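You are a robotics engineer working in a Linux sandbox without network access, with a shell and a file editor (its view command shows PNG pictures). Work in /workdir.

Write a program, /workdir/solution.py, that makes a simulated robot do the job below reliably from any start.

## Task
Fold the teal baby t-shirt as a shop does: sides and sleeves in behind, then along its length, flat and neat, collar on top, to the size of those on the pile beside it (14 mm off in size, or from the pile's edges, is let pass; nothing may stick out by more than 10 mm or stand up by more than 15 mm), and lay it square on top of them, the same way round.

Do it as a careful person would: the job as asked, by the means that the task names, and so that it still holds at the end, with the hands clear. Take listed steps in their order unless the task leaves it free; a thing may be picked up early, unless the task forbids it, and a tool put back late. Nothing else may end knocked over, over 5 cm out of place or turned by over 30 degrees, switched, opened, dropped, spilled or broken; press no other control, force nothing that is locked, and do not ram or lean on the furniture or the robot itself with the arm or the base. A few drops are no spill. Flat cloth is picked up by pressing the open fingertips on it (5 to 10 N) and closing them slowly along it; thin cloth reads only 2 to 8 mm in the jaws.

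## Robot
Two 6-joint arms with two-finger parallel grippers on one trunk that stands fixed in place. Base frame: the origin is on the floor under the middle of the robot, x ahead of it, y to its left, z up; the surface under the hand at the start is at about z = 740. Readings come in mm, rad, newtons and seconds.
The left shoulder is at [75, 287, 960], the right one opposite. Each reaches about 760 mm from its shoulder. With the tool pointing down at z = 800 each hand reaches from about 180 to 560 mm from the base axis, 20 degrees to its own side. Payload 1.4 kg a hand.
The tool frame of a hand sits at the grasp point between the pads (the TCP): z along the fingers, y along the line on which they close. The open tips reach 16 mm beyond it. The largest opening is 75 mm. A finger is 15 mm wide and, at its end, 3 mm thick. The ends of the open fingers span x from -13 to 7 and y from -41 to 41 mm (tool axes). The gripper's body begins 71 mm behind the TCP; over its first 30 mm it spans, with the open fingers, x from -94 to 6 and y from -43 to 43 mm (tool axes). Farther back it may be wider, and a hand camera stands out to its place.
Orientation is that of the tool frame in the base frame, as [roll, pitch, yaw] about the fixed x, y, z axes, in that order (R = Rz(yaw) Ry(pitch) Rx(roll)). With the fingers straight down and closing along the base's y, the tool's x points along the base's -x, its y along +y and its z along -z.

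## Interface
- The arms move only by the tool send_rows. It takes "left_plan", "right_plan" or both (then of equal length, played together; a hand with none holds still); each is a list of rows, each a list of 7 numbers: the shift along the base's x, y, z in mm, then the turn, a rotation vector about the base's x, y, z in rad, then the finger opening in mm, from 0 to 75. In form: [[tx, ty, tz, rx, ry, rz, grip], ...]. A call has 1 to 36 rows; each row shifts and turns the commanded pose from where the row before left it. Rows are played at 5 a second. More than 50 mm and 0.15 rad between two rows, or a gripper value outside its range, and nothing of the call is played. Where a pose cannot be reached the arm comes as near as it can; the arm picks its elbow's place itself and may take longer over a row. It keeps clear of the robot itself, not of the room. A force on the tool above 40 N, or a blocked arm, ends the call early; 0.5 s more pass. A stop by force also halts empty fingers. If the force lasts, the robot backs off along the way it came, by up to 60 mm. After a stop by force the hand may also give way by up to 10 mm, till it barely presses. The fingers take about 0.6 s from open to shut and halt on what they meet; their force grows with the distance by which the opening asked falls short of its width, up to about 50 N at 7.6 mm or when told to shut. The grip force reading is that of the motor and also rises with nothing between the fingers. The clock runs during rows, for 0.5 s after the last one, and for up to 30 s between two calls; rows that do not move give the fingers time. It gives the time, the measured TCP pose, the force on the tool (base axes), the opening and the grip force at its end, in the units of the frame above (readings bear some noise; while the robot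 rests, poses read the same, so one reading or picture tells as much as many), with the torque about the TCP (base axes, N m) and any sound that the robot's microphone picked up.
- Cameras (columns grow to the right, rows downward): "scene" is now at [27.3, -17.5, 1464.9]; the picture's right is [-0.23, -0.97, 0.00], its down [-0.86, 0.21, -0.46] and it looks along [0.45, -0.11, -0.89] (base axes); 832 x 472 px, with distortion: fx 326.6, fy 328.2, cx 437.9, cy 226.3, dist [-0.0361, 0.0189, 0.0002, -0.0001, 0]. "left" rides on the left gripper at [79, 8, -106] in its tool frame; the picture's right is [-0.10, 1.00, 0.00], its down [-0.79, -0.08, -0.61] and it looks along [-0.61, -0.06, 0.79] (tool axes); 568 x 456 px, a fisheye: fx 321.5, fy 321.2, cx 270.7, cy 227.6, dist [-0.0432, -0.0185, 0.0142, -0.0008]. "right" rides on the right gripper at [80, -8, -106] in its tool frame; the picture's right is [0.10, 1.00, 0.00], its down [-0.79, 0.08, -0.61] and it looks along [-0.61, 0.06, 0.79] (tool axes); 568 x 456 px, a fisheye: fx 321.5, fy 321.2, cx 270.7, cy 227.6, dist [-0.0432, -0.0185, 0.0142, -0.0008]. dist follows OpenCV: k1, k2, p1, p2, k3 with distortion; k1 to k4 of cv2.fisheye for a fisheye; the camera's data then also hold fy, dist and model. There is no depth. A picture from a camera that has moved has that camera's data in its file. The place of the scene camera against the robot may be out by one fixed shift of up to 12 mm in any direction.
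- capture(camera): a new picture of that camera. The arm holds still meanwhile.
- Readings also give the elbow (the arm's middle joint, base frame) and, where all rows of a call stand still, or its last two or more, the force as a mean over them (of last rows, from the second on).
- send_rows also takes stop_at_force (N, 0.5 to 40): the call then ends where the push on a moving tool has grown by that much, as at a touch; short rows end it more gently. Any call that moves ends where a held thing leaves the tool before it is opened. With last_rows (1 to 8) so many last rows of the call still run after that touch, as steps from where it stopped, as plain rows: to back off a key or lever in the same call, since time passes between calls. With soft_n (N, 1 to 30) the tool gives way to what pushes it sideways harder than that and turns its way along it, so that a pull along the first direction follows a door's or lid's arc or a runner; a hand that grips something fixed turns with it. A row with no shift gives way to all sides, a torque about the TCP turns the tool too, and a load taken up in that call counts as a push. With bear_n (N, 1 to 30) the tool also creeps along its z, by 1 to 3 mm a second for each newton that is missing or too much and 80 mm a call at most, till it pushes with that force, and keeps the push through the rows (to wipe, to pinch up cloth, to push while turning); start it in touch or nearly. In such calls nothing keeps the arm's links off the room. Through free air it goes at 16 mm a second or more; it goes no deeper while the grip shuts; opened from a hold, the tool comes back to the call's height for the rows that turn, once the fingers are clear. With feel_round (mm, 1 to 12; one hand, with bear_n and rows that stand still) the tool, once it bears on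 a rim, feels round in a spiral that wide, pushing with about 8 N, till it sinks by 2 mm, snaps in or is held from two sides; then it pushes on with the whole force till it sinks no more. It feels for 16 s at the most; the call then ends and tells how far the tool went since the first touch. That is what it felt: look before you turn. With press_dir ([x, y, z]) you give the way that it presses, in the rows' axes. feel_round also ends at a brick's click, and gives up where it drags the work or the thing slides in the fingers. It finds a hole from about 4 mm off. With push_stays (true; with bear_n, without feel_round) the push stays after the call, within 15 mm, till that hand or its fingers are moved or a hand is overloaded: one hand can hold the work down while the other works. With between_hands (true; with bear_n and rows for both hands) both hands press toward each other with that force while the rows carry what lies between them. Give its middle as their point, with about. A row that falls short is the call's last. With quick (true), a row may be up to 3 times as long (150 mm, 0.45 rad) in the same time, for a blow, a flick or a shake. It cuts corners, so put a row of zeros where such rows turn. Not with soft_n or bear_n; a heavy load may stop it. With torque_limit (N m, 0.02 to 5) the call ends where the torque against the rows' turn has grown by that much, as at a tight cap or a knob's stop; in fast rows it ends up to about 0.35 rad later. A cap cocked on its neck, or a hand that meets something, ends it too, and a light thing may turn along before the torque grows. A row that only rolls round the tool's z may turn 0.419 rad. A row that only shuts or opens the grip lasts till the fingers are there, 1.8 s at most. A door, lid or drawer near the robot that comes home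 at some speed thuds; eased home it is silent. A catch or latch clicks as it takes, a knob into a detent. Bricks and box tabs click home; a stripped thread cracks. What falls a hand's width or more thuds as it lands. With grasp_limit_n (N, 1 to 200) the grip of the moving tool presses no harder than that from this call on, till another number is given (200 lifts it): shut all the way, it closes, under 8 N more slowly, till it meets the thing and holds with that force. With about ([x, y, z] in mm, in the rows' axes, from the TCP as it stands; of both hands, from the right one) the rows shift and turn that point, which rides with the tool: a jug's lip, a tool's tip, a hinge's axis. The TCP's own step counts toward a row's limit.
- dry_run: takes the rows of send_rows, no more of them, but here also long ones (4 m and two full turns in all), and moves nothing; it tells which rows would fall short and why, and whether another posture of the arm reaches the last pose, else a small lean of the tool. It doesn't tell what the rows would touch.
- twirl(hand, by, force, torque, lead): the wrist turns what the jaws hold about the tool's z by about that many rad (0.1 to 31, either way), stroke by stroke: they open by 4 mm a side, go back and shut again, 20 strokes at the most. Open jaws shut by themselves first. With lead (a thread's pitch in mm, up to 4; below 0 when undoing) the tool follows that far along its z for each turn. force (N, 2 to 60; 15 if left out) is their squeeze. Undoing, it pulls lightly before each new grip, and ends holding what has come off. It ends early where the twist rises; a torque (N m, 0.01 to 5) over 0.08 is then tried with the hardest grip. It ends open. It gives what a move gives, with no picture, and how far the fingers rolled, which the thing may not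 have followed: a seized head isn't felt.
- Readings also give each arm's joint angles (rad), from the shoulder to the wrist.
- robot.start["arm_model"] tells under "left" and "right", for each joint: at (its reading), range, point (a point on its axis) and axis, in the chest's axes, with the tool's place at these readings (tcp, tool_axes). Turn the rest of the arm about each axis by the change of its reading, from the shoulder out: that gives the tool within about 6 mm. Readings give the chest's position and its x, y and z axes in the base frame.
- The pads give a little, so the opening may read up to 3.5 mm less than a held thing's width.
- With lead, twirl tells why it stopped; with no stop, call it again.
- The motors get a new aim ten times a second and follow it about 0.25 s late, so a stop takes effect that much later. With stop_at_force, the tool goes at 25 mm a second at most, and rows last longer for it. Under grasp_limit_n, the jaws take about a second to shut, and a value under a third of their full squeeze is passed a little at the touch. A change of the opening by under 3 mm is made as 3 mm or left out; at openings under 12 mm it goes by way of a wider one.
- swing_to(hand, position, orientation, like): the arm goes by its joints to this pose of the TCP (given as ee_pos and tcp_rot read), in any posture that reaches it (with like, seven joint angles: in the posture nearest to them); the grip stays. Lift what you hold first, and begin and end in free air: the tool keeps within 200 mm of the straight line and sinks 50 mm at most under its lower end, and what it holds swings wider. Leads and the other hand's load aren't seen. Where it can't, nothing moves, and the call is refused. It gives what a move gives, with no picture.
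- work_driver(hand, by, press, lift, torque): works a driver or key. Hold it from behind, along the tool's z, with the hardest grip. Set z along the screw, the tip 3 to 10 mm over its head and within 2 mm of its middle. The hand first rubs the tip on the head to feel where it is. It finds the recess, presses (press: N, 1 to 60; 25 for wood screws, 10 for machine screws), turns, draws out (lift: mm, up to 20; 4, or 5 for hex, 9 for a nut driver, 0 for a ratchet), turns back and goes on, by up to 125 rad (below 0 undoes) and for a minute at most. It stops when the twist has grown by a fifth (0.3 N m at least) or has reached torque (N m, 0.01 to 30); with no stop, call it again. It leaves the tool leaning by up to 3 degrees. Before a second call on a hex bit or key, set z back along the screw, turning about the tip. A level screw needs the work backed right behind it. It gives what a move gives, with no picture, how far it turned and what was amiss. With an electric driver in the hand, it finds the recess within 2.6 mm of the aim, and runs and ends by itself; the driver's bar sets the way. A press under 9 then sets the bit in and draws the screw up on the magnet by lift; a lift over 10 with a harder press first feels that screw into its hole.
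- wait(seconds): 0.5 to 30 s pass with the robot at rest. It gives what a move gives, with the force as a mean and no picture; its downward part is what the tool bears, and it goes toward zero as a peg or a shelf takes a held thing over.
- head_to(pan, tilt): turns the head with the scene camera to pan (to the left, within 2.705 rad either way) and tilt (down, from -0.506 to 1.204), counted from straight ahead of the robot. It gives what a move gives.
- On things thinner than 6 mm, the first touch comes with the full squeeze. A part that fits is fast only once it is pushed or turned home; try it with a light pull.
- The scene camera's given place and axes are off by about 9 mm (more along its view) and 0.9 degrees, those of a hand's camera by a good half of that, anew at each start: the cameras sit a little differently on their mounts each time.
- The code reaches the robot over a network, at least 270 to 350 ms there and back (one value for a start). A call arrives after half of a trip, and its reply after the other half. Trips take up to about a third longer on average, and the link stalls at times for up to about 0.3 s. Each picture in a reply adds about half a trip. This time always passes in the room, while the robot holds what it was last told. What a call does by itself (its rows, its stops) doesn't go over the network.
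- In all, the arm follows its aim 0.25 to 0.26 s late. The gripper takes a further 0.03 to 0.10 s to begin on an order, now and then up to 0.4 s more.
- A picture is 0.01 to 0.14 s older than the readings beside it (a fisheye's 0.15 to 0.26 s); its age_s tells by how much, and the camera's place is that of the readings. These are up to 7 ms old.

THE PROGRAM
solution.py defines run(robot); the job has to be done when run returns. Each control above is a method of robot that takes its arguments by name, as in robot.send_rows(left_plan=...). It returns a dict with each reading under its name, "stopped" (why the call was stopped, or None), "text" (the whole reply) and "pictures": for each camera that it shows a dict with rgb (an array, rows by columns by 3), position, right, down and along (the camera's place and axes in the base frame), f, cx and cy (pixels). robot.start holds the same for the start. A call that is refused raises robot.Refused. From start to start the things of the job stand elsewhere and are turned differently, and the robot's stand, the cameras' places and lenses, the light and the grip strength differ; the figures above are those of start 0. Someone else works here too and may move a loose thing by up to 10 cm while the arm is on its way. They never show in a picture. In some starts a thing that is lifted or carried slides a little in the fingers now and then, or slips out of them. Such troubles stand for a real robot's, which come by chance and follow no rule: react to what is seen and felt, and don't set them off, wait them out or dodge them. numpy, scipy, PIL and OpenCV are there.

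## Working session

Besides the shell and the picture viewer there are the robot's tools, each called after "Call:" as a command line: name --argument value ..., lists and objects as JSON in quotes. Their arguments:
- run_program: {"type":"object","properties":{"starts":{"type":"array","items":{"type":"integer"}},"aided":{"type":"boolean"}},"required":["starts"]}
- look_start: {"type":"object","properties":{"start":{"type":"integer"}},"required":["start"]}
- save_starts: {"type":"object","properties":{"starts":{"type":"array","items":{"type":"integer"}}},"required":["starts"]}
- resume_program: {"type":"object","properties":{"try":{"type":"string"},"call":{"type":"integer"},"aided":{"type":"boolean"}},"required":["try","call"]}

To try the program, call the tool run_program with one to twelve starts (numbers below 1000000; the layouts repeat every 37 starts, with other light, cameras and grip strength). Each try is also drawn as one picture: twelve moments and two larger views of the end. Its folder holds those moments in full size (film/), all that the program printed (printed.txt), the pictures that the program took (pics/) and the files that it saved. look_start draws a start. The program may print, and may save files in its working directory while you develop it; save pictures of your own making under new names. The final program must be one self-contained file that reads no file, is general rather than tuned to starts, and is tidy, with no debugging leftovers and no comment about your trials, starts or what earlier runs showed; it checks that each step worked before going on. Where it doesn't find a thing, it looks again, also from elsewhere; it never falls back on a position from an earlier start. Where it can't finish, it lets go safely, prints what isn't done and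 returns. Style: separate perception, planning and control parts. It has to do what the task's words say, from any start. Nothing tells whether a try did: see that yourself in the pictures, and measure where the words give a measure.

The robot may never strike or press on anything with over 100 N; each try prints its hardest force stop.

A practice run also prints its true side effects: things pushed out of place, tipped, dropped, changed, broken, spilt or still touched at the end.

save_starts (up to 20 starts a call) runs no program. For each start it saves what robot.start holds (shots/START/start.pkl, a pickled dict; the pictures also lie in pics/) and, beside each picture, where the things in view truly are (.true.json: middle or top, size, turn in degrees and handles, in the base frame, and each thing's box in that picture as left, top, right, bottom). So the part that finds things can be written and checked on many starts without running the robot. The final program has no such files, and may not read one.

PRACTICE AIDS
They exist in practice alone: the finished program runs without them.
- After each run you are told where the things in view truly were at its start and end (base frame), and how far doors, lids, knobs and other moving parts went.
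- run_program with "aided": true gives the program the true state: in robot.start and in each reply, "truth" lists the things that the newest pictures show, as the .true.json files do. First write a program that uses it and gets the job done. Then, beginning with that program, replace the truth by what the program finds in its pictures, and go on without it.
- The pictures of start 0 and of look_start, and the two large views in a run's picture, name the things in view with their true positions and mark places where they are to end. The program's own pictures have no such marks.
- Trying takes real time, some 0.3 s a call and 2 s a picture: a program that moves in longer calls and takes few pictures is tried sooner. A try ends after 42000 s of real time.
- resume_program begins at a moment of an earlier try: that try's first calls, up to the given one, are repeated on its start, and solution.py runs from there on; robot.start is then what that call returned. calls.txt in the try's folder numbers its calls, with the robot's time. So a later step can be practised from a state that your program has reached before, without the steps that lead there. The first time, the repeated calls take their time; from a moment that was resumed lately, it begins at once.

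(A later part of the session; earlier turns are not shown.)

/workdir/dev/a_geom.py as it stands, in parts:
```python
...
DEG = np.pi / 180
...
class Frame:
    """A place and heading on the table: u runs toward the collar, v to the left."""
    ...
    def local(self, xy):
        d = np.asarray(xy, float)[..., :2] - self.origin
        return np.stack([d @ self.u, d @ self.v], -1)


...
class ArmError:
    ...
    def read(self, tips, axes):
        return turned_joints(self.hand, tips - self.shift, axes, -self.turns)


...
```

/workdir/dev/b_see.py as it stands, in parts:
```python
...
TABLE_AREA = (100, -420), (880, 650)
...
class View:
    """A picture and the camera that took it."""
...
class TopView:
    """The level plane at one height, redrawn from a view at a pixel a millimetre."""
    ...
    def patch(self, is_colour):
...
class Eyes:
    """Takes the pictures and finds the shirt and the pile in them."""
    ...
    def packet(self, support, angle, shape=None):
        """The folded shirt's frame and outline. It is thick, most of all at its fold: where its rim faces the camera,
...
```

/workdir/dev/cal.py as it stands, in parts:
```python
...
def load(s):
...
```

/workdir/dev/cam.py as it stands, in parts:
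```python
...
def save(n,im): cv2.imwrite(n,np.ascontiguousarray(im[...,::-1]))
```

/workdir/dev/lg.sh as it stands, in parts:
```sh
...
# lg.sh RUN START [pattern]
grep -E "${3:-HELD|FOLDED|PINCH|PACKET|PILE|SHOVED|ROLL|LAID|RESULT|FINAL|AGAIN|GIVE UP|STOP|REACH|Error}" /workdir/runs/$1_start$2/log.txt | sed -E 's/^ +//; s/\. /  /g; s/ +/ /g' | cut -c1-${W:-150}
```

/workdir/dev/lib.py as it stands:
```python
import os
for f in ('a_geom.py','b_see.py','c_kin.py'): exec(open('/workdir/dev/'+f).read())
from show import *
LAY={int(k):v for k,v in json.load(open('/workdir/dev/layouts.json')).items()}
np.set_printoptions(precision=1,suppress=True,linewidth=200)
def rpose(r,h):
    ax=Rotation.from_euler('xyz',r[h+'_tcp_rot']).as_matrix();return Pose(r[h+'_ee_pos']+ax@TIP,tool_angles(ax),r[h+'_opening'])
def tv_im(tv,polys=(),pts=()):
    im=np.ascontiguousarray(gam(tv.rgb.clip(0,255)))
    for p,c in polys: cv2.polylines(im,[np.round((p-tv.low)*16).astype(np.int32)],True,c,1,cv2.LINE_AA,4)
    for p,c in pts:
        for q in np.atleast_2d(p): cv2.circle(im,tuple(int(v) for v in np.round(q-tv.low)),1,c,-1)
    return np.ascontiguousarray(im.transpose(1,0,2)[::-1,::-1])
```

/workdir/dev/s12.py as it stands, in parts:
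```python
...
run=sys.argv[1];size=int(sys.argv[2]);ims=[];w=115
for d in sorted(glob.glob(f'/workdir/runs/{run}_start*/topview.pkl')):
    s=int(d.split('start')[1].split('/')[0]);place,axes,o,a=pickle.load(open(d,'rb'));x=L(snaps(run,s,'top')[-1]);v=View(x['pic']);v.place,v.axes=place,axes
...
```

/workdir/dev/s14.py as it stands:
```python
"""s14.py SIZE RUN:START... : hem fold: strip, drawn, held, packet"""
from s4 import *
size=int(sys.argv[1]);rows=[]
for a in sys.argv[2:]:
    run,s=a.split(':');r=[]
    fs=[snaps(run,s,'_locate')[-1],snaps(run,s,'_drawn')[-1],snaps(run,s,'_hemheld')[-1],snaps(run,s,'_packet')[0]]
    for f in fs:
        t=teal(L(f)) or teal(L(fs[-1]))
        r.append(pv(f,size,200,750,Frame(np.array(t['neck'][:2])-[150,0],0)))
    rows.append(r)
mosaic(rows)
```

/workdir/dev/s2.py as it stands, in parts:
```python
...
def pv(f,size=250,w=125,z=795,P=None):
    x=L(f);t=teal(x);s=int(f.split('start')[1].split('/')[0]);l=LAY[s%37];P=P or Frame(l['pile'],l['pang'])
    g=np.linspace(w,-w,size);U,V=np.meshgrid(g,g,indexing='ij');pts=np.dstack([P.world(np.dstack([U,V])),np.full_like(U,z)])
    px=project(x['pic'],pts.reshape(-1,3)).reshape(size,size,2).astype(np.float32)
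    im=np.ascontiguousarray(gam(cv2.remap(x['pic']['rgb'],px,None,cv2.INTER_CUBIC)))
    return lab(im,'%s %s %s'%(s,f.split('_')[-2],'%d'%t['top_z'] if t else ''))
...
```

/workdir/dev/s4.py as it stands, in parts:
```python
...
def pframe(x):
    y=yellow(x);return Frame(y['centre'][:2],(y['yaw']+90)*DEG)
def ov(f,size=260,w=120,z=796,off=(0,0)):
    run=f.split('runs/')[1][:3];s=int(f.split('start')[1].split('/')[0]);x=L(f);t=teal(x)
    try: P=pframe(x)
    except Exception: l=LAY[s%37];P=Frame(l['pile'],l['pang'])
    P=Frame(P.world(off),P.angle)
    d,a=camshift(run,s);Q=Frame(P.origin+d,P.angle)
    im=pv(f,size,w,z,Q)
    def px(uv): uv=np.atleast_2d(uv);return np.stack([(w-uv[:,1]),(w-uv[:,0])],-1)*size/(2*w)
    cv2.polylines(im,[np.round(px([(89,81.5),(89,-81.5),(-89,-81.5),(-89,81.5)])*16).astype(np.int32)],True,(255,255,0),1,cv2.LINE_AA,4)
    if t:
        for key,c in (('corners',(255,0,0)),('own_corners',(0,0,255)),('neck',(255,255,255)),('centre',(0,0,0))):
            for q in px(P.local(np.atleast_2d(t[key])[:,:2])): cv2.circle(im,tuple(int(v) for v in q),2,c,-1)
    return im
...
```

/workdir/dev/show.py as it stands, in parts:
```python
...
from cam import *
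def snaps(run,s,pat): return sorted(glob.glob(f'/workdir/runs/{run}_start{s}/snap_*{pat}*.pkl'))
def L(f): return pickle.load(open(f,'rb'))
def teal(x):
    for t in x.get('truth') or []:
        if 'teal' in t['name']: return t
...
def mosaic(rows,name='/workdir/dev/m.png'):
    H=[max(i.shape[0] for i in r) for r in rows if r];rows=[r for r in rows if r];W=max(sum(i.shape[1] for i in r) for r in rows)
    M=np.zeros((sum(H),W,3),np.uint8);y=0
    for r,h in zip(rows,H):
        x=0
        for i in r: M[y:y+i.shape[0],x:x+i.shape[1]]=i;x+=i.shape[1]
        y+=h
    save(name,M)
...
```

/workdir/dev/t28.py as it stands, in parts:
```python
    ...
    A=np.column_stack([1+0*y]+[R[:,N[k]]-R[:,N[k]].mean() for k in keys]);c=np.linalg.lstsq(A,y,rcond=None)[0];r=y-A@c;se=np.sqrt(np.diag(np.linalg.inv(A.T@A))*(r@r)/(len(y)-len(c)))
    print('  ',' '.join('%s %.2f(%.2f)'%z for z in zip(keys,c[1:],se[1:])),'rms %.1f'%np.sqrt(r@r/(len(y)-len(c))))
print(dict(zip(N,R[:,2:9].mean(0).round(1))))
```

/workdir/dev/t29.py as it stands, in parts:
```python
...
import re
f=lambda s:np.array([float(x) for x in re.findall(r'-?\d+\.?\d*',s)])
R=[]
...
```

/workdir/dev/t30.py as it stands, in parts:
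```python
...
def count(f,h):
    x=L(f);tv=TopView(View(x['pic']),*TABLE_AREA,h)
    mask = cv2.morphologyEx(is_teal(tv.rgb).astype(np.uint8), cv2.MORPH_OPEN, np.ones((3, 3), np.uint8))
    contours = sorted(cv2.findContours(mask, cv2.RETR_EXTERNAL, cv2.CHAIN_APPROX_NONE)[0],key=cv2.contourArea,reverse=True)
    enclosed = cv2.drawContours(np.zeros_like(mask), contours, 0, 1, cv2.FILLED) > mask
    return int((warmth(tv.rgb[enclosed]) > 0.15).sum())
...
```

```bash
cd /workdir/dev; for s in 167 184 182; do echo == $s; sed -n '/FOLDED right/,/^PACKET/p' ../runs/037_start$s/log.txt | sed -E 's/ +/ /g' | cut -c1-175 | tail -14; done
```

```text
== 167
 t172.3 w3320 n18 stop |r tip [249 -19 744] err [-0.6 -1.1 17.6] r[-0 -0 -0] F [-1 -2 3] op 31.9 touch
touch right True -0.4 skid 1.2 9
 t175.4 w3450 n12 bear |l tip [256 87 745] err [ 0.8 -5.7 1.6] r[-1 0 -0] F [-1 -1 2] op 1.9 |r tip [264 -10 745] err [0.9 6.5 0.8] r[ 2 -0 -0] F [-5 -2 8] op 2.5 
PINCH left 0 1.9 yaw -85 lean 31 tilt 4 open 32.0 z 5.3
PINCH right 0 2.5 yaw 95 lean 31 tilt 4 open 32.0 z 4.5
 t177.6 w3529 n7 |l tip [251 96 867] err [-0.9 1.7 2.9] r[ 0 -0 0] F [ 0 -1 -3] op 1.9 |r tip [261 -20 864] err [ 1.5 -1.3 0.5] r[-0 -0 -0] F [-0 1 -2] op 2.5 
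 TRUE drawn [[384, 45, 772], 881, [534, 53, 742]] pile [332, 422, 0]
follow drawn [-50.1 4.4] -1.1 100
 t182.2 w3697 n13 |l tip [487 126 775] err [1.7 1.1 5.7] r[ 0 -0 0] F [-6 1 1] op 1.9 |r tip [497 8 771] err [0.8 0.5 1.7] r[-0 -0 -0] F [-4 -3 1] op 2.5 
 t183.5 w3742 n3 |l tip [485 125 770] err [1.3 1.6 6.5] r[ 0 -0 0] F [-0 0 3] op 1.9 
 TRUE hemheld [[437, 53, 754], 784, [533, 53, 742]] pile [332, 422, 0]
 t190.8 w3863 n28 |l tip [266 419 967] err [ 0.8 -1.1 1.6] r[-0 -0 -0] F [-4 -2 -4] op 40.0 |r tip [ 199 -219 986] err [0.7 0.6 1.3] r[ 0 -0 0] F [-0 2 -3] op 39.4 
 TRUE packet [[437, 53, 753], 786, [533, 53, 742]] pile [332, 422, 0]
PACKET [447.2 60.4] 3.2 [175.3 172.7]
== 184
 t157.3 w3346 n18 stop |r tip [266 -7 743] err [-1.4 -1 16.2] r[-1 0 -0] F [-0 0 2] op 33.2 touch
touch right True -1.8 skid 1.7 12
 t160.3 w3477 n12 bear |l tip [278 99 745] err [ 2.1 -5.5 1 ] r[-1 -0 0] F [-3 0 6] op 2.0 |r tip [283 3 745] err [2.2 8.6 1.3] r[ 2 -0 -0] F [-4 -2 7] op 3.2 
PINCH left 0 2.0 yaw -86 lean 30 tilt 4 open 32.0 z 4.6
PINCH right 0 3.2 yaw 94 lean 30 tilt 4 open 33.0 z 4.9
 t162.5 w3580 n7 |l tip [258 105 868] err [ 3.1 -0.6 3.9] r[ 0 -1 -0] F [ 1 1 -3] op 2.0 |r tip [263 -8 865] err [3 1.3 0.7] r[ 1 -1 0] F [ 1 0 -3] op 3.2 
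 TRUE drawn [[388, 59, 774], 879, [538, 59, 742]] pile [430, 385, 4]
follow drawn [-61.9 21.7] -4.2 100
 t167.2 w3798 n14 |l tip [499 131 773] err [ 2.1 -0.9 4.1] r[-0 -1 0] F [-8 1 1] op 1.6 |r tip [501 16 773] err [2.4 2.8 3.9] r[ 0 -0 -0] F [-6 -2 1] op 3.2 
 t168.5 w3847 n3 |l tip [495 132 768] err [ 0.9 -0.9 3.4] r[-0 -0 0] F [ 4 -1 1] op 1.6 |r tip [497 14 766] err [1.4 3.4 0.7] r[ 0 -0 0] F [ 9 6 -1] op 3.2 
 TRUE hemheld [[445, 66, 753], 783, [536, 56, 742]] pile [430, 385, 4]
 t175.5 w3957 n28 |l tip [266 420 967] err [ 0.7 -0.2 2.3] r[-0 -0 -0] F [-3 -2 -3] op 40.4 |r tip [ 201 -218 986] err [3.3 2 1.3] r[ 0 -0 0] F [-0 2 -3] op 40.0 
 TRUE packet [[445, 66, 753], 784, [536, 56, 742]] pile [430, 385, 4]
PACKET [455.7 71.5] -1.9 [170.1 166.1]
== 182
 t161.0 w3322 n20 stop |r tip [ 261 -136 746] err [-0.1 -0.5 19.4] r[-0 0 -0] F [-0 -1 2] op 32.5 touch
touch right True 1.4 skid 0.5 12
 t164.1 w3463 n12 bear |l tip [267 -30 744] err [ 0.8 -8.3 0.5] r[-2 -0 -0] F [-4 3 8] op 3.3 |r tip [ 274 -131 745] err [-0.7 3.8 1.2] r[1 0 0] F [-5 -1 10] op 2.2 
PINCH left 0 3.3 yaw -87 lean 30 tilt 4 open 32.0 z 4.1
PINCH right 0 2.2 yaw 93 lean 30 tilt 4 open 32.0 z 4.8
 t166.3 w3548 n7 |l tip [254 -21 863] err [ 1.5 -0.1 -1 ] r[-0 -0 -0] F [ 1 -0 -2] op 3.1 |r tip [ 262 -138 866] err [0.5 0.2 2.2] r[-0 -1 0] F [-0 1 -2] op 2.1 
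 TRUE drawn [[386, -68, 773], 885, [536, -61, 742]] pile [402, 294, 15]
follow drawn [-58. -7.4] 1.3 100
 t171.2 w3729 n14 |l tip [491 2 771] err [ 0.6 -1.6 1.7] r[-0 -0 -0] F [-7 2 1] op 3.1 |r tip [ 499 -117 776] err [0.1 1 7 ] r[-0 -0 0] F [1 1 2] op 2.1 
 t172.5 w3777 n3 |r tip [ 499 -118 768] err [0.1 1.2 6 ] r[ 0 -1 -0] F [3 2 0] op 2.1 
 TRUE hemheld [[442, -62, 753], 787, [535, -62, 742]] pile [402, 294, 15]
 t180.0 w3911 n28 |l tip [266 420 964] err [ 0.5 -0.1 -0.6] r[-0 -0 -0] F [-1 0 1] op 39.8 |r tip [ 197 -219 988] err [-0.7 1 3.2] r[0 0 1] F [-0 -1 -3] op 40.1 
 TRUE packet [[442, -62, 752], 784, [535, -62, 742]] pile [402, 294, 15]
PACKET [450.7 -62. ] 5.9 [177.4 146.8]
```

```bash
cd /workdir/dev; export OMP_NUM_THREADS=1; python3 t27.py 033 034 035 036 037 | cut -c1-140 | grep -v "^37 "; python3 s14.py 330 037:167 037:184 037:182
```

```text
33   1 aimed  -2.8 pinched  -3.4 end   2.3 | hem0   2.0 hem   8.8 moved   6.9 fold   5.7 | seen shift   8.3 turn -1.7 true  -2.5 y   45
33  14 aimed  -2.1 pinched  -5.1 end   4.8 | hem0   2.6 hem  -1.5 moved  -4.1 fold   5.1 | seen shift  -4.8 turn -1.0 true -11.7 y  -46
33   2 aimed   0.7 pinched  -0.7 end   5.0 | hem0  -6.6 hem   5.7 moved  12.4 fold   2.1 | seen shift  -7.9 turn  0.8 true  -4.0 y  -70
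33  24 aimed   0.1 pinched   3.2 end   4.3 | hem0   4.9 hem   5.5 moved   0.5 fold  -3.9 | seen shift   2.5 turn -0.1 true   2.0 y   95
33  30 aimed   1.6 pinched   2.1 end   6.3 | hem0  -0.7 hem  14.6 moved  15.2 fold   0.9 | seen shift   6.7 turn -0.5 true   3.1 y   36
33   5 aimed  -1.1 pinched   0.4 end   2.2 | hem0  -0.4 hem   4.9 moved   5.3 fold   6.6 | seen shift   9.8 turn -2.4 true  -3.2 y  132
33   8 aimed  -4.4 pinched  -4.9 end   3.7 | hem0  -7.3 hem   5.1 moved  12.4 fold   4.9 | seen shift  10.3 turn -1.4 true   1.5 y   59
33   9 aimed   0.7 pinched  -2.1 end   2.5 | hem0   1.3 hem   3.8 moved   2.4 fold  -2.5 | seen shift -15.9 turn  0.5 true -11.2 y   30
34   2 aimed  -4.1 pinched  -6.2 end   3.8 | hem0  -8.6 hem  -1.2 moved   7.5 fold  -1.4 | seen shift  -5.1 turn  1.3 true   1.2 y  -56
34  27 aimed  -3.1 pinched  -6.1 end   1.9 | hem0   0.0 hem   4.2 moved   4.2 fold   0.9 | seen shift  -6.0 turn -0.3 true  -8.8 y  -42
34  30 aimed   0.4 pinched   1.1 end   6.4 | hem0   5.0 hem  10.5 moved   5.5 fold   1.0 | seen shift   7.4 turn  0.6 true   8.6 y   42
34  38 aimed  -0.1 pinched  -0.3 end   2.0 | hem0   0.3 hem   4.7 moved   4.4 fold   2.4 | seen shift   1.5 turn -1.6 true  -8.2 y   46
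34  41 aimed  -0.6 pinched  -2.6 end   6.7 | hem0   0.0 hem  10.7 moved  10.7 fold   3.2 | seen shift   5.3 turn  0.3 true   4.9 y    9
34  42 aimed   1.6 pinched   3.1 end  -0.2 | hem0  -1.7 hem  -4.6 moved  -2.9 fold   5.9 | seen shift   9.1 turn -1.7 true   2.4 y  117
34  46 aimed  -1.3 pinched  -3.8 end  -0.4 | hem0   1.8 hem  -0.6 moved  -2.4 fold   1.8 | seen shift   5.2 turn -1.3 true  -3.1 y   30
34  47 aimed  -1.0 pinched  -3.1 end   6.0 | hem0   0.0 hem   9.6 moved   9.6 fold   3.2 | seen shift   5.5 turn -1.2 true  -2.8 y   76
34  48 aimed  -0.1 pinched  -0.5 end   4.3 | hem0   6.9 hem   4.1 moved  -2.7 fold   3.0 | seen shift   7.2 turn -1.5 true  -2.6 y  -34
34  53 aimed   1.0 pinched   1.4 end   6.1 | hem0  -1.3 hem   7.7 moved   9.0 fold   4.6 | seen shift   7.2 turn -1.5 true  -1.0 y   94
34  63 aimed   3.1 pinched   2.2 end  -0.8 | hem0  -5.4 hem  -6.7 moved  -1.3 fold  -7.4 | seen shift -10.8 turn  1.9 true   2.9 y   47
34  72 aimed  -2.7 pinched  -3.3 end   3.0 | hem0   4.0 hem   5.3 moved   1.3 fold  -0.1 | seen shift   4.8 turn -0.5 true   1.5 y  -67
35 109 aimed  -1.4 pinched  -2.0 end   0.2 | hem0   1.4 hem  -1.4 moved  -2.9 fold  -1.9 | seen shift  -5.1 turn -0.7 true  -8.5 y  -50
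35  49 aimed   0.2 pinched  -0.1 end   1.3 | hem0   2.5 hem   8.2 moved   5.7 fold   0.7 | seen shift   3.6 turn -0.4 true   1.0 y   66
35  52 aimed  -2.6 pinched  -4.4 end  -1.9 | hem0  -1.8 hem   0.6 moved   2.5 fold  -3.7 | seen shift   0.2 turn  1.0 true   4.9 y  -67
35  54 aimed   2.4 pinched   2.2 end   6.1 | hem0   1.5 hem   8.7 moved   7.3 fold  11.6 | seen shift  15.6 turn -0.7 true   9.5 y  -22
35  55 aimed  -1.6 pinched  -2.9 end   1.3 | hem0  -0.4 hem   6.0 moved   6.4 fold   5.5 | seen shift   3.8 turn -0.6 true   0.4 y   54
35  59 aimed  -1.9 pinched  -3.7 end  -9.6 | hem0   2.8 hem  -9.9 moved -12.8 fold  -9.2 | seen shift -13.6 turn  1.7 true  -1.9 y  -65
35  60 aimed   2.0 pinched   3.6 end  -4.2 | hem0   1.5 hem   1.9 moved   0.4 fold  -5.2 | seen shift   0.9 turn  1.9 true  15.0 y   42
35  75 aimed  -2.9 pinched  -3.0 end   1.4 | hem0   2.1 hem   5.7 moved   3.6 fold   2.0 | seen shift   5.2 turn -0.8 true  -0.5 y   37
35  83 aimed  -3.1 pinched  -4.4 end  -0.3 | hem0   4.0 hem   7.7 moved   3.7 fold  -4.0 | seen shift   2.7 turn  0.1 true   2.1 y   18
36 111 aimed  -2.3 pinched  -3.8 end   8.0 | hem0   0.6 hem  11.3 moved  10.7 fold  -1.4 | seen shift  -4.1 turn  0.4 true  -3.8 y  -40
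36 118 aimed  -1.9 pinched  -2.3 end  -0.7 | hem0   8.5 hem   8.1 moved  -0.4 fold   2.9 | seen shift  10.3 turn -2.0 true  -0.3 y   58
36 124 aimed  -0.1 pinched  -0.4 end  13.8 | hem0   0.3 hem  24.3 moved  24.0 fold   4.2 | seen shift  11.4 turn -0.2 true   6.7 y  -15
36 125 aimed  -3.0 pinched  -5.9 end   9.7 | hem0   2.6 hem  13.8 moved  11.2 fold   5.3 | seen shift   0.8 turn -2.1 true -15.0 y  -43
36 127 aimed  -0.7 pinched  -0.4 end   2.7 | hem0   3.5 hem   5.5 moved   2.0 fold  -1.2 | seen shift  -0.5 turn  0.5 true   3.2 y   96
36 128 aimed   0.7 pinched   1.4 end   5.8 | hem0   2.2 hem   4.5 moved   2.3 fold   3.0 | seen shift   6.3 turn -0.8 true   0.9 y  -27
36 133 aimed  -3.5 pinched  -5.4 end  -6.2 | hem0  -4.4 hem  -3.6 moved   0.8 fold  -6.9 | seen shift -17.2 turn  2.2 true  -3.1 y  -62
36 134 aimed  -0.0 pinched   1.1 end   8.9 | hem0   5.5 hem  11.3 moved   5.8 fold   6.3 | seen shift  -3.4 turn -1.8 true -15.0 y   52
36 135 aimed   1.0 pinched   1.8 end   6.1 | hem0   3.8 hem  15.1 moved  11.3 fold  -1.8 | seen shift   8.6 turn -0.2 true   6.9 y   97
36 146 aimed  -3.9 pinched  -5.1 end   3.0 | hem0   2.3 hem  10.1 moved   7.8 fold  -8.2 | seen shift  -8.7 turn  1.7 true   1.1 y  -58
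33.0 [-0.9 -1.3  3.9 -0.5  5.9  6.4  2.4  1.1 -0.7 -3.3 35.1] [ 1.9  2.9  1.4  4.1  4.3  6.2  3.7  9.   1.   5.3 62.5]
34.0 [-0.6 -1.5  3.2  0.1  3.6  3.6  1.4  2.6 -0.5 -0.4 21.8] [ 2.   3.   2.6  4.1  5.6  4.9  3.3  6.1  1.2  4.9 57.9]
35.0 [-1.  -1.6 -0.6  1.5  3.1  1.6 -0.5  1.5  0.2  2.4  1.4] [ 1.9  2.7  4.1  1.6  5.7  5.9  5.9  7.4  1.   6.4 49.9]
36.0 [-1.4 -1.9  5.1  2.5 10.1  7.6  0.2  0.4 -0.2 -1.8  5.8] [ 1.7  2.8  5.4  3.2  7.   6.9  4.7  8.7  1.4  7.4 60. ]
37.0 [-1.  -1.8  9.2  2.  14.7 12.6  2.5  1.1 -0.3 -1.4 -2.7] [ 2.2  3.   4.6  2.6  9.1  8.4  4.9  7.9  1.4  4.5 39.9]
1 -0.93(1.01) end-pinch 1.15(0.12) y 4.42(1.19) rms 4.5
```

View /workdir/dev/m.png

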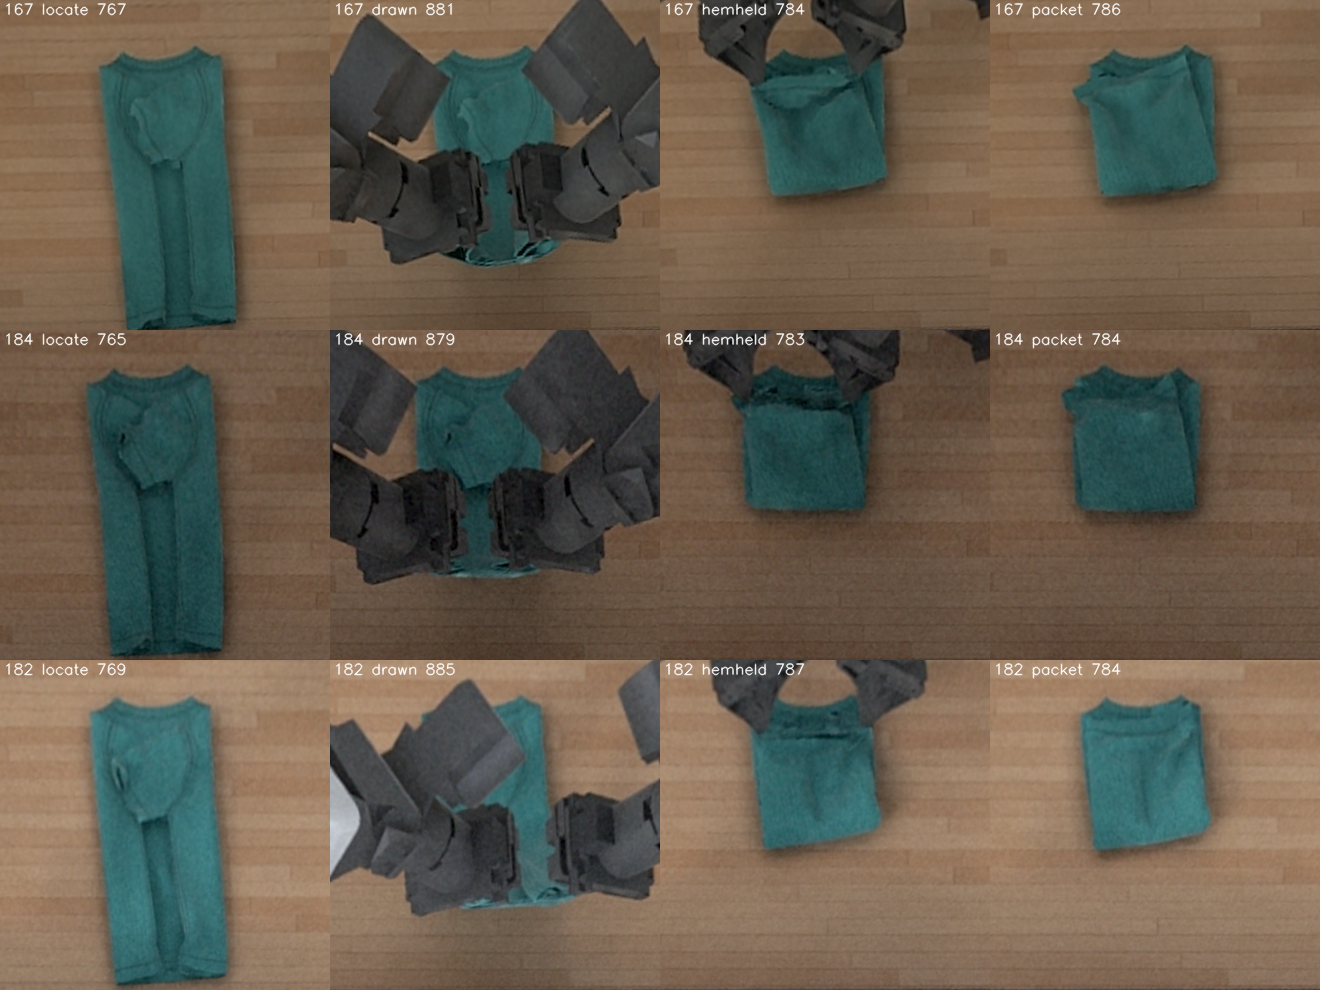

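```bash
cd /workdir/dev; export OMP_NUM_THREADS=1; sed -n '/FOLDED right/,/^PINCH right/p' ../runs/037_start183/log.txt | sed -E 's/ +/ /g' | cut -c1-330 | tail -11; cat s2.py | head -30; cat > s17.py <<'E'
from s4 import *
size=int(sys.argv[1]);ims=[]
for run in sys.argv[2:]:
  for d in sorted(glob.glob(f'/workdir/runs/{run}_start*')):
    if not os.path.isdir(d): continue
    s=int(d.split('start')[1]);f=snaps(run,s,'_hemheld')[-1];t=teal(L(snaps(run,s,'_packet')[0]))
    ims.append(pv(f,size,120,750,Frame(np.array(t['neck'][:2])-[85,0],0)))
n=1400//size
mosaic([ims[k:k+n] for k in range(0,len(ims),n)])
E
python3 s17.py 230 036 037
```

```text
 TRUE hover [[410, -50, 748], 769, [570, -49, 742]] pile [311, 286, -24]
unmoved is_teal 100 484
 t160.7 w3187 n5 |l tip [234 7 756] err [1.2 1.1 1.1] r[0 0 0] F [-2 1 3] op 31.6 |r tip [ 231 -105 757] err [ 0.5 -0.6 2.2] r[-0 0 -0] F [-0 0 2] op 31.8 
 t163.7 w3329 n20 stop |l tip [234 6 743] err [ 1.1 0.3 16.5] r[0 0 0] F [1 0 2] op 31.6 touch
touch left True -1.5 skid 1.2 9
 t166.4 w3436 n22 stop |r tip [ 233 -102 750] err [ 2.5 2.4 22.7] r[ 1 -0 -0] F [-1 0 2] op 31.8 touch
touch right True 4.7 skid 3.4 9
 t167.9 w3496 n12 bear |l tip [234 6 745] err [-12.2 0.7 0.8] r[-0 0 0] F [0 1 6] op 31.6 |r tip [ 233 -102 744] err [-11 3 0.4] r[ 1 -0 0] F [-5 -5 12] op 32.0 STOP stopped in row 4 (right hand): the force on the tool passed its limit at 46 N (the readings are from after the stop); the commanded pose is now the measured one
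 t171.1 w3625 n13 bear |l tip [247 -4 744] err [ 1.2 -8.9 0 ] r[-2 -0 -0] F [-4 3 13] op 2.2 |r tip [244 -99 746] err [0.1 6.1 2 ] r[1 0 0] F [-2 0 -0] op 4.4 
PINCH left 0 2.2 yaw -92 lean 32 tilt 4 open 32.0 z 3.8
PINCH right 0 4.4 yaw 88 lean 32 tilt 4 open 32.0 z 5.8
"""s2.py RUN SIZE starts: hanging, held, laid, patted; in the pile's frame"""
from lib import *
import sys
def yellow(x): return [t for t in x['truth'] if 'yellow' in t['name']][0]
def pv(f,size=250,w=125,z=795,P=None):
    x=L(f);t=teal(x);s=int(f.split('start')[1].split('/')[0]);l=LAY[s%37];P=P or Frame(l['pile'],l['pang'])
    g=np.linspace(w,-w,size);U,V=np.meshgrid(g,g,indexing='ij');pts=np.dstack([P.world(np.dstack([U,V])),np.full_like(U,z)])
    px=project(x['pic'],pts.reshape(-1,3)).reshape(size,size,2).astype(np.float32)
    im=np.ascontiguousarray(gam(cv2.remap(x['pic']['rgb'],px,None,cv2.INTER_CUBIC)))
    return lab(im,'%s %s %s'%(s,f.split('_')[-2],'%d'%t['top_z'] if t else ''))
if __name__=='__main__':
    run=sys.argv[1];size=int(sys.argv[2]);rows=[]
    for s in map(int,sys.argv[3:]):
        H=snaps(run,s,'hanging');hold=snaps(run,s,'flipheld');laid=snaps(run,s,'laid');P=snaps(run,s,'packet')
        x=L(P[-1]);c=teal(x)['centre']
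        rows.append([pv(P[-1],size,z=755,P=Frame(c,0))]+[near(f,r=70 if 'scene' in f else 200,size=size) for f in H[:2]]+[pv(f,size) for f in hold[:1]+laid[:2]])
    mosaic(rows)
```

View /workdir/dev/m.png

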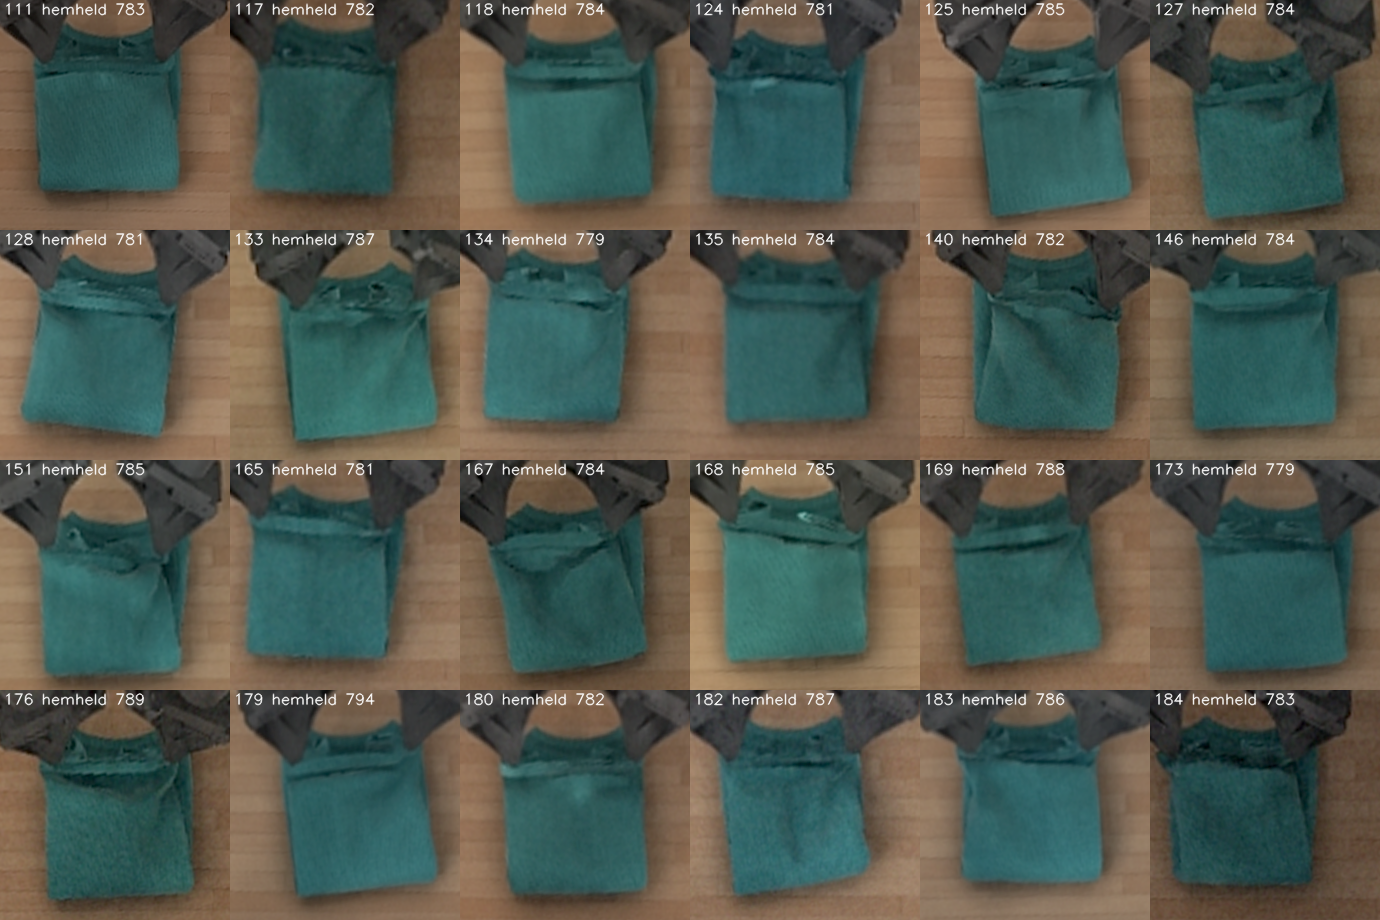

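```bash
cd /workdir/dev; export OMP_NUM_THREADS=1; cat > t31.py <<'E'
"""flare of the packet while the hem is held"""
from s4 import *
import re
f=lambda s:np.array([float(x) for x in re.findall(r'-?\d+\.?\d*',s)])
R=[]
for run in sys.argv[1:]:
  for d in sorted(glob.glob(f'/workdir/runs/{run}_start*')):
    if not os.path.isdir(d): continue
    s=int(d.split('start')[1]);log=open(d+'/log.txt').read()
    if 'PACKET' not in log or not snaps(run,s,'_hemheld'): continue
    t0=teal(L(snaps(run,s,'_locate')[-1]));t2=teal(L(snaps(run,s,'_packet')[0]))
    n0=np.array(t0['neck'][:2]);c0=np.array(t0['corners'])[:,:2]
    near=c0[np.argsort(c0[:,0])[:2]].mean(0);a=np.arctan2(*(n0-near)[::-1]);F2=Frame(t2['neck'][:2],a)
    own=F2.local(np.array(t2['own_corners'])[:2,:2])[:,1].mean()
    p=TopView(View(L(snaps(run,s,'_hemheld')[-1])['pic']),*TABLE_AREA,12).patch(is_teal)
    F=Frame(p.centre,a);u,v=F.local(p.points).T;u=u-np.percentile(u[abs(v)<50],10);side=p.normals@F.v
    E=[]
    for k in (1,-1):
        on=(k*side>0.85)&(k*v>45)&(u>25)&(u<125)
        m,c=theilslopes(k*v[on],u[on])[:2];E.append((m,c,u[on].max()))
    E=np.array(E);flare=E[:,0].sum()*150;W=E[:,1].sum()+E[:,0].sum()*120
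    cr=[f(l.split('max')[0]) for l in log.split('\n') if l.startswith('FOLDED')];cs=sum(c[-1] for c in cr[-2:] if len(c))
    pk=f(re.findall(r'^PACKET.*',log,re.M)[0])[-1]
    la=[x for x in snaps(run,s,'laid') if 'scene' in x];end=np.nan
    if la:
        x=L(la[-1]);P=pframe(x);t=teal(x);end=(P.local(np.array(t['own_corners'])[:2,:2])-P.local(t['neck'][:2]))[:,1].mean()
    fw=np.nan
    if os.path.exists(d+'/topview.pkl'):
        place,axes,o,an=pickle.load(open(d+'/topview.pkl','rb'));vw=View(L(snaps(run,s,'top')[-1])['pic']);vw.place,vw.axes=place,axes
        q=TopView(vw,o-180,o+180,57).patch(is_teal)
        if q: fw=np.ptp(Frame(o,an).local(q.outline)[:,1])
    R.append((int(run),s,own,flare,W,cs,pk,E[:,2].min(),end,fw,n0[1]))
R=np.array(R);np.save('/tmp/t31.npy',R)
for r in R[np.argsort(R[:,3])]: print('%d %3d hem %5.1f flare %5.1f W120 %3.0f creases %3.0f packetW %3.0f seen to %3.0f | end %3.0f finalW %3.0f y %3.0f'%tuple(r))
for names in (['flare'],['W'],['flare','W','cs'],['flare','y']):
    X={'1':1+0*R[:,0],'flare':R[:,3],'W':R[:,4]-150,'cs':R[:,5]-148,'y':R[:,10]/100};X={k:X[k] for k in ['1']+names};y=R[:,2]
    A=np.stack(list(X.values()),1);c=np.linalg.lstsq(A,y,rcond=None)[0];r=y-A@c;se=np.sqrt(np.diag(np.linalg.inv(A.T@A))*(r@r)/(len(y)-len(c)))
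    print(' '.join('%s %.2f(%.2f)'%z for z in zip(X,c,se)),'rms %.1f of %.1f'%(r.std(),y.std()))
E
python3 t31.py 034 035 036 037
```

```text
37 183 hem   1.0 flare -11.5 W120 140 creases 136 packetW 144 seen to 124 | end  16 finalW 162 y -49
36 128 hem   4.5 flare  -6.2 W120 141 creases 145 packetW 149 seen to 124 | end  15 finalW 164 y -27
34  48 hem   4.1 flare  -4.7 W120 147 creases 143 packetW 152 seen to 124 | end  -0 finalW nan y -34
34  53 hem   7.7 flare  -4.0 W120 143 creases 143 packetW 152 seen to 124 | end   4 finalW nan y  94
35  85 hem  -6.1 flare  -3.7 W120 148 creases 153 packetW 155 seen to 124 | end  12 finalW 164 y -31
35  59 hem  -9.9 flare  -2.6 W120 161 creases 158 packetW 163 seen to 124 | end  20 finalW 182 y -65
34  46 hem  -0.6 flare  -1.7 W120 150 creases 146 packetW 153 seen to 124 | end   6 finalW nan y  30
34  38 hem   4.7 flare  -1.5 W120 147 creases 144 packetW 156 seen to 125 | end   6 finalW nan y  46
34   2 hem  -1.2 flare  -1.4 W120 144 creases 146 packetW 149 seen to 125 | end   6 finalW nan y -56
35  43 hem -19.4 flare  -0.2 W120 153 creases 161 packetW 159 seen to 115 | end  42 finalW 187 y  10
34  42 hem  -4.6 flare  -0.1 W120 143 creases 143 packetW 148 seen to 124 | end   9 finalW nan y 117
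35 109 hem  -1.4 flare   0.0 W120 156 creases 148 packetW 156 seen to 124 | end  11 finalW 177 y -50
37 179 hem   7.7 flare   0.6 W120 147 creases 149 packetW 149 seen to 124 | end   0 finalW 164 y -37
37 180 hem  10.0 flare   0.8 W120 144 creases 146 packetW 152 seen to 124 | end   3 finalW 167 y  15
36 133 hem  -3.6 flare   1.4 W120 151 creases 151 packetW 152 seen to 124 | end  17 finalW 176 y -62
36 117 hem  12.7 flare   1.5 W120 141 creases 142 packetW 146 seen to 124 | end   5 finalW 156 y  41
34  63 hem  -6.7 flare   2.0 W120 159 creases 161 packetW 163 seen to 124 | end  16 finalW nan y  47
37 176 hem  14.0 flare   2.1 W120 151 creases 148 packetW 151 seen to 124 | end  -5 finalW 152 y  -1
34  72 hem   5.3 flare   2.4 W120 153 creases 147 packetW 152 seen to 125 | end  -1 finalW nan y -67
36 125 hem  13.8 flare   2.5 W120 147 creases 147 packetW 149 seen to 124 | end   4 finalW 161 y -43
34  27 hem   4.2 flare   2.6 W120 152 creases 150 packetW 153 seen to 125 | end   4 finalW nan y -42
37 168 hem  18.6 flare   2.7 W120 149 creases 146 packetW 150 seen to 124 | end -10 finalW 165 y  39
37 169 hem  12.7 flare   3.6 W120 140 creases 148 packetW 152 seen to 124 | end   5 finalW 158 y -41
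35  54 hem   8.7 flare   3.7 W120 161 creases 151 packetW 162 seen to 125 | end  -1 finalW 145 y -22
36 140 hem -13.7 flare   4.3 W120 150 creases 148 packetW 159 seen to 123 | end  26 finalW 181 y -17
35  75 hem   5.7 flare   5.1 W120 152 creases 150 packetW 152 seen to 115 | end   8 finalW 168 y  37
34  41 hem  10.7 flare   6.6 W120 156 creases 151 packetW 158 seen to 124 | end  -4 finalW nan y   9
37 182 hem   2.4 flare   6.7 W120 145 creases 147 packetW 147 seen to 124 | end   9 finalW 161 y -59
35  52 hem   0.6 flare   6.8 W120 154 creases 155 packetW 156 seen to 125 | end   2 finalW 170 y -67
36 134 hem  11.3 flare   7.3 W120 146 creases 144 packetW 146 seen to 124 | end   6 finalW 172 y  52
36 146 hem  10.1 flare   7.4 W120 153 creases 142 packetW 154 seen to 124 | end  -4 finalW 159 y -58
36 127 hem   5.5 flare   7.6 W120 150 creases 151 packetW 153 seen to 124 | end   9 finalW 169 y  96
35  55 hem   6.0 flare   8.4 W120 156 creases 154 packetW 157 seen to 124 | end   7 finalW 175 y  54
35  49 hem   8.2 flare   8.6 W120 152 creases 154 packetW 156 seen to 124 | end   4 finalW 172 y  66
35  83 hem   7.7 flare   8.9 W120 155 creases 154 packetW 155 seen to 124 | end  -3 finalW 166 y  18
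34  47 hem   9.6 flare  10.6 W120 149 creases 138 packetW 155 seen to 124 | end   2 finalW nan y  76
37 184 hem  29.4 flare  10.9 W120 155 creases 150 packetW 166 seen to 123 | end -18 finalW 164 y  67
36 111 hem  11.3 flare  11.0 W120 151 creases 152 packetW 153 seen to 125 | end   4 finalW 170 y -40
36 124 hem  24.3 flare  11.5 W120 153 creases 149 packetW 162 seen to 125 | end -14 finalW 163 y -15
34  30 hem  10.5 flare  11.6 W120 158 creases 152 packetW 161 seen to 124 | end  -8 finalW nan y  42
37 165 hem  14.1 flare  13.6 W120 155 creases 148 packetW 158 seen to 124 | end  -2 finalW 165 y -19
37 173 hem  13.0 flare  17.5 W120 156 creases 149 packetW 158 seen to 124 | end  -4 finalW 159 y  -7
36 135 hem  15.1 flare  17.6 W120 158 creases 149 packetW 164 seen to 124 | end  -7 finalW 172 y  97
35  60 hem   1.9 flare  17.9 W120 157 creases 156 packetW 162 seen to 125 | end   2 finalW 176 y  42
36 118 hem   8.1 flare  18.2 W120 155 creases 148 packetW 158 seen to 124 | end   7 finalW 167 y  58
35  90 hem  14.6 flare  18.5 W120 161 creases 157 packetW 161 seen to 124 | end -11 finalW 174 y  97
37 151 hem  21.1 flare  20.2 W120 154 creases 145 packetW 161 seen to 124 | end  -8 finalW 158 y   0
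37 167 hem  32.2 flare  31.3 W120 157 creases 150 packetW 173 seen to 124 | end -37 finalW 180 y  60
1 2.85(1.44) flare 0.72(0.15) rms 7.9 of 9.8
1 6.77(1.47) W 0.18(0.25) rms 9.7 of 9.8
1 2.76(1.30) flare 0.86(0.16) W -0.05(0.29) cs -0.78(0.27) rms 6.8 of 9.8
1 2.90(1.46) flare 0.70(0.16) y 0.95(2.40) rms 7.9 of 9.8
```

```bash
cd /workdir/dev; export OMP_NUM_THREADS=1; cat > t32.py <<'E'
"""hands against the silhouette while the hem is held"""
from s4 import *
import re
f=lambda s:np.array([float(x) for x in re.findall(r'-?\d+\.?\d*',s)])
R=[];B={(int(r[0]),int(r[1])):r for r in np.load('/tmp/t31.npy')}
for (run,s),b in B.items():
    run='%03d'%run;d=f'/workdir/runs/{run}_start{s}';log=open(d+'/log.txt').read()
    pk=f(re.findall(r'^PACKET.*',log,re.M)[0]);a=pk[2]*DEG
    e=Eyes.__new__(Eyes);e.last_seen={};e.scene=lambda:View(L(snaps(run,s,'_packet')[0])['pic'])
    shift=pk[:2]-e.packet(0,a)[0].origin
    lines=log.split('TRUE hemheld')[-2].split('\n');end={}
    for l in lines:
        if l.startswith(' t'): end.update({x[0]:f(x)[:6] for x in l.split('|')[1:]})
    x=L(snaps(run,s,'_hemheld')[-1]);p=TopView(View(x['pic']),*TABLE_AREA,12).patch(is_teal)
    F=Frame(p.centre,a);u,v=F.local(p.points).T;u0=np.percentile(u[abs(v)<50],10);u=u-u0;side=p.normals@F.v
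    E=[]
    for k in (1,-1):
        on=(k*side>0.85)&(k*v>45)&(u>60)&(u<130)
        m,c=theilslopes(k*v[on],u[on])[:2];E.append(c+m*130)
    tl,tr=[F.local(end[h][:2]-shift)[1] for h in 'lr']
    R.append((int(run),s,b[2],b[3],E[0]-tl,E[1]+tr,b[8],b[9],b[10],b[5],log.split('FOLDED right')[-1].split('PACKET')[0].count('PINCH')))
R=np.array(R);np.save('/tmp/t32.npy',R)
for r in R[np.argsort(R[:,5]-R[:,4])]: print('%d %3d hem %5.1f flare %5.1f dL %3.0f dR %3.0f | end %3.0f finalW %3.0f y %3.0f cs %3.0f pinches %d'%tuple(r))
R=R[R[:,10]==2]
for col in (2,6):
  for names in (['d'],['dL','dR'],['d','flare'],['d','flare','y']):
    X={'1':1+0*R[:,0],'flare':R[:,3],'d':R[:,5]-R[:,4],'dL':R[:,4]-10,'dR':R[:,5]-15,'y':R[:,8]/100};X={k:X[k] for k in ['1']+names};y=R[:,col]
    A=np.stack(list(X.values()),1);c=np.linalg.lstsq(A,y,rcond=None)[0];r=y-A@c;se=np.sqrt(np.diag(np.linalg.inv(A.T@A))*(r@r)/(len(y)-len(c)))
    print(col,' '.join('%s %.2f(%.2f)'%z for z in zip(X,c,se)),'rms %.1f of %.1f'%(r.std(),y.std()))
E
python3 t32.py
```

```text
35  43 hem -19.4 flare  -0.2 dL  26 dR  11 | end  42 finalW 187 y  10 cs 161 pinches 6
36 133 hem  -3.6 flare   1.4 dL  20 dR  14 | end  17 finalW 176 y -62 cs 151 pinches 2
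35  52 hem   0.6 flare   6.8 dL  20 dR  14 | end   2 finalW 170 y -67 cs 155 pinches 2
36 140 hem -13.7 flare   4.3 dL  23 dR  17 | end  26 finalW 181 y -17 cs 148 pinches 8
34  42 hem  -4.6 flare  -0.1 dL  14 dR   9 | end   9 finalW nan y 117 cs 143 pinches 2
35  75 hem   5.7 flare   5.1 dL  14 dR   9 | end   8 finalW 168 y  37 cs 150 pinches 2
35  54 hem   8.7 flare   3.7 dL  19 dR  15 | end  -1 finalW 145 y -22 cs 151 pinches 2
34  46 hem  -0.6 flare  -1.7 dL  12 dR   8 | end   6 finalW nan y  30 cs 146 pinches 2
35  55 hem   6.0 flare   8.4 dL  19 dR  15 | end   7 finalW 175 y  54 cs 154 pinches 2
34  48 hem   4.1 flare  -4.7 dL  13 dR  10 | end  -0 finalW nan y -34 cs 143 pinches 2
35  59 hem  -9.9 flare  -2.6 dL  18 dR  16 | end  20 finalW 182 y -65 cs 158 pinches 2
37 182 hem   2.4 flare   6.7 dL  13 dR  12 | end   9 finalW 161 y -59 cs 147 pinches 2
37 180 hem  10.0 flare   0.8 dL  11 dR  10 | end   3 finalW 167 y  15 cs 146 pinches 2
34  47 hem   9.6 flare  10.6 dL  11 dR  11 | end   2 finalW nan y  76 cs 138 pinches 2
34  38 hem   4.7 flare  -1.5 dL   9 dR  10 | end   6 finalW nan y  46 cs 144 pinches 2
35  49 hem   8.2 flare   8.6 dL  13 dR  15 | end   4 finalW 172 y  66 cs 154 pinches 2
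34  27 hem   4.2 flare   2.6 dL  12 dR  14 | end   4 finalW nan y -42 cs 150 pinches 2
34   2 hem  -1.2 flare  -1.4 dL   7 dR  10 | end   6 finalW nan y -56 cs 146 pinches 2
35  85 hem  -6.1 flare  -3.7 dL  11 dR  13 | end  12 finalW 164 y -31 cs 153 pinches 3
35 109 hem  -1.4 flare   0.0 dL  13 dR  16 | end  11 finalW 177 y -50 cs 148 pinches 2
34  72 hem   5.3 flare   2.4 dL  14 dR  17 | end  -1 finalW nan y -67 cs 147 pinches 2
34  53 hem   7.7 flare  -4.0 dL  10 dR  13 | end   4 finalW nan y  94 cs 143 pinches 2
36 117 hem  12.7 flare   1.5 dL   8 dR  12 | end   5 finalW 156 y  41 cs 142 pinches 4
36 127 hem   5.5 flare   7.6 dL  15 dR  18 | end   9 finalW 169 y  96 cs 151 pinches 2
35  90 hem  14.6 flare  18.5 dL  18 dR  21 | end -11 finalW 174 y  97 cs 157 pinches 4
34  41 hem  10.7 flare   6.6 dL  10 dR  14 | end  -4 finalW nan y   9 cs 151 pinches 2
37 183 hem   1.0 flare -11.5 dL   8 dR  12 | end  16 finalW 162 y -49 cs 136 pinches 2
37 168 hem  18.6 flare   2.7 dL  11 dR  17 | end -10 finalW 165 y  39 cs 146 pinches 2
35  83 hem   7.7 flare   8.9 dL  11 dR  17 | end  -3 finalW 166 y  18 cs 154 pinches 2
35  60 hem   1.9 flare  17.9 dL  14 dR  20 | end   2 finalW 176 y  42 cs 156 pinches 2
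36 128 hem   4.5 flare  -6.2 dL   7 dR  14 | end  15 finalW 164 y -27 cs 145 pinches 2
36 118 hem   8.1 flare  18.2 dL  15 dR  23 | end   7 finalW 167 y  58 cs 148 pinches 2
37 169 hem  12.7 flare   3.6 dL   8 dR  15 | end   5 finalW 158 y -41 cs 148 pinches 2
36 125 hem  13.8 flare   2.5 dL  13 dR  20 | end   4 finalW 161 y -43 cs 147 pinches 2
37 179 hem   7.7 flare   0.6 dL  12 dR  20 | end   0 finalW 164 y -37 cs 149 pinches 2
34  30 hem  10.5 flare  11.6 dL  13 dR  20 | end  -8 finalW nan y  42 cs 152 pinches 2
36 134 hem  11.3 flare   7.3 dL  10 dR  19 | end   6 finalW 172 y  52 cs 144 pinches 2
34  63 hem  -6.7 flare   2.0 dL  13 dR  23 | end  16 finalW nan y  47 cs 161 pinches 2
37 176 hem  14.0 flare   2.1 dL  10 dR  24 | end  -5 finalW 152 y  -1 cs 148 pinches 2
36 111 hem  11.3 flare  11.0 dL  10 dR  24 | end   4 finalW 170 y -40 cs 152 pinches 2
37 165 hem  14.1 flare  13.6 dL  11 dR  25 | end  -2 finalW 165 y -19 cs 148 pinches 2
36 146 hem  10.1 flare   7.4 dL  10 dR  24 | end  -4 finalW 159 y -58 cs 142 pinches 2
36 135 hem  15.1 flare  17.6 dL  11 dR  26 | end  -7 finalW 172 y  97 cs 149 pinches 2
36 124 hem  24.3 flare  11.5 dL  12 dR  27 | end -14 finalW 163 y -15 cs 149 pinches 2
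37 167 hem  32.2 flare  31.3 dL  14 dR  29 | end -37 finalW 180 y  60 cs 150 pinches 2
37 184 hem  29.4 flare  10.9 dL  10 dR  26 | end -18 finalW 164 y  67 cs 150 pinches 2
37 173 hem  13.0 flare  17.5 dL   9 dR  31 | end  -4 finalW 159 y  -7 cs 149 pinches 2
37 151 hem  21.1 flare  20.2 dL   8 dR  30 | end  -8 finalW 158 y   0 cs 145 pinches 2
2 1 3.94(1.22) d 0.78(0.13) rms 6.4 of 8.6
2 1 7.49(1.33) dL -0.67(0.31) dR 0.81(0.16) rms 6.3 of 8.6
2 1 2.94(1.20) d 0.55(0.15) flare 0.37(0.14) rms 5.9 of 8.6
2 1 2.99(1.20) d 0.57(0.15) flare 0.32(0.15) y 1.71(1.87) rms 5.8 of 8.6
6 1 5.72(1.62) d -0.74(0.18) rms 8.4 of 10.1
6 1 3.47(1.73) dL 0.27(0.41) dR -0.89(0.21) rms 8.3 of 10.1
6 1 7.48(1.49) d -0.34(0.19) flare -0.65(0.17) rms 7.3 of 10.1
6 1 7.45(1.51) d -0.36(0.19) flare -0.62(0.19) y -0.93(2.33) rms 7.2 of 10.1
```

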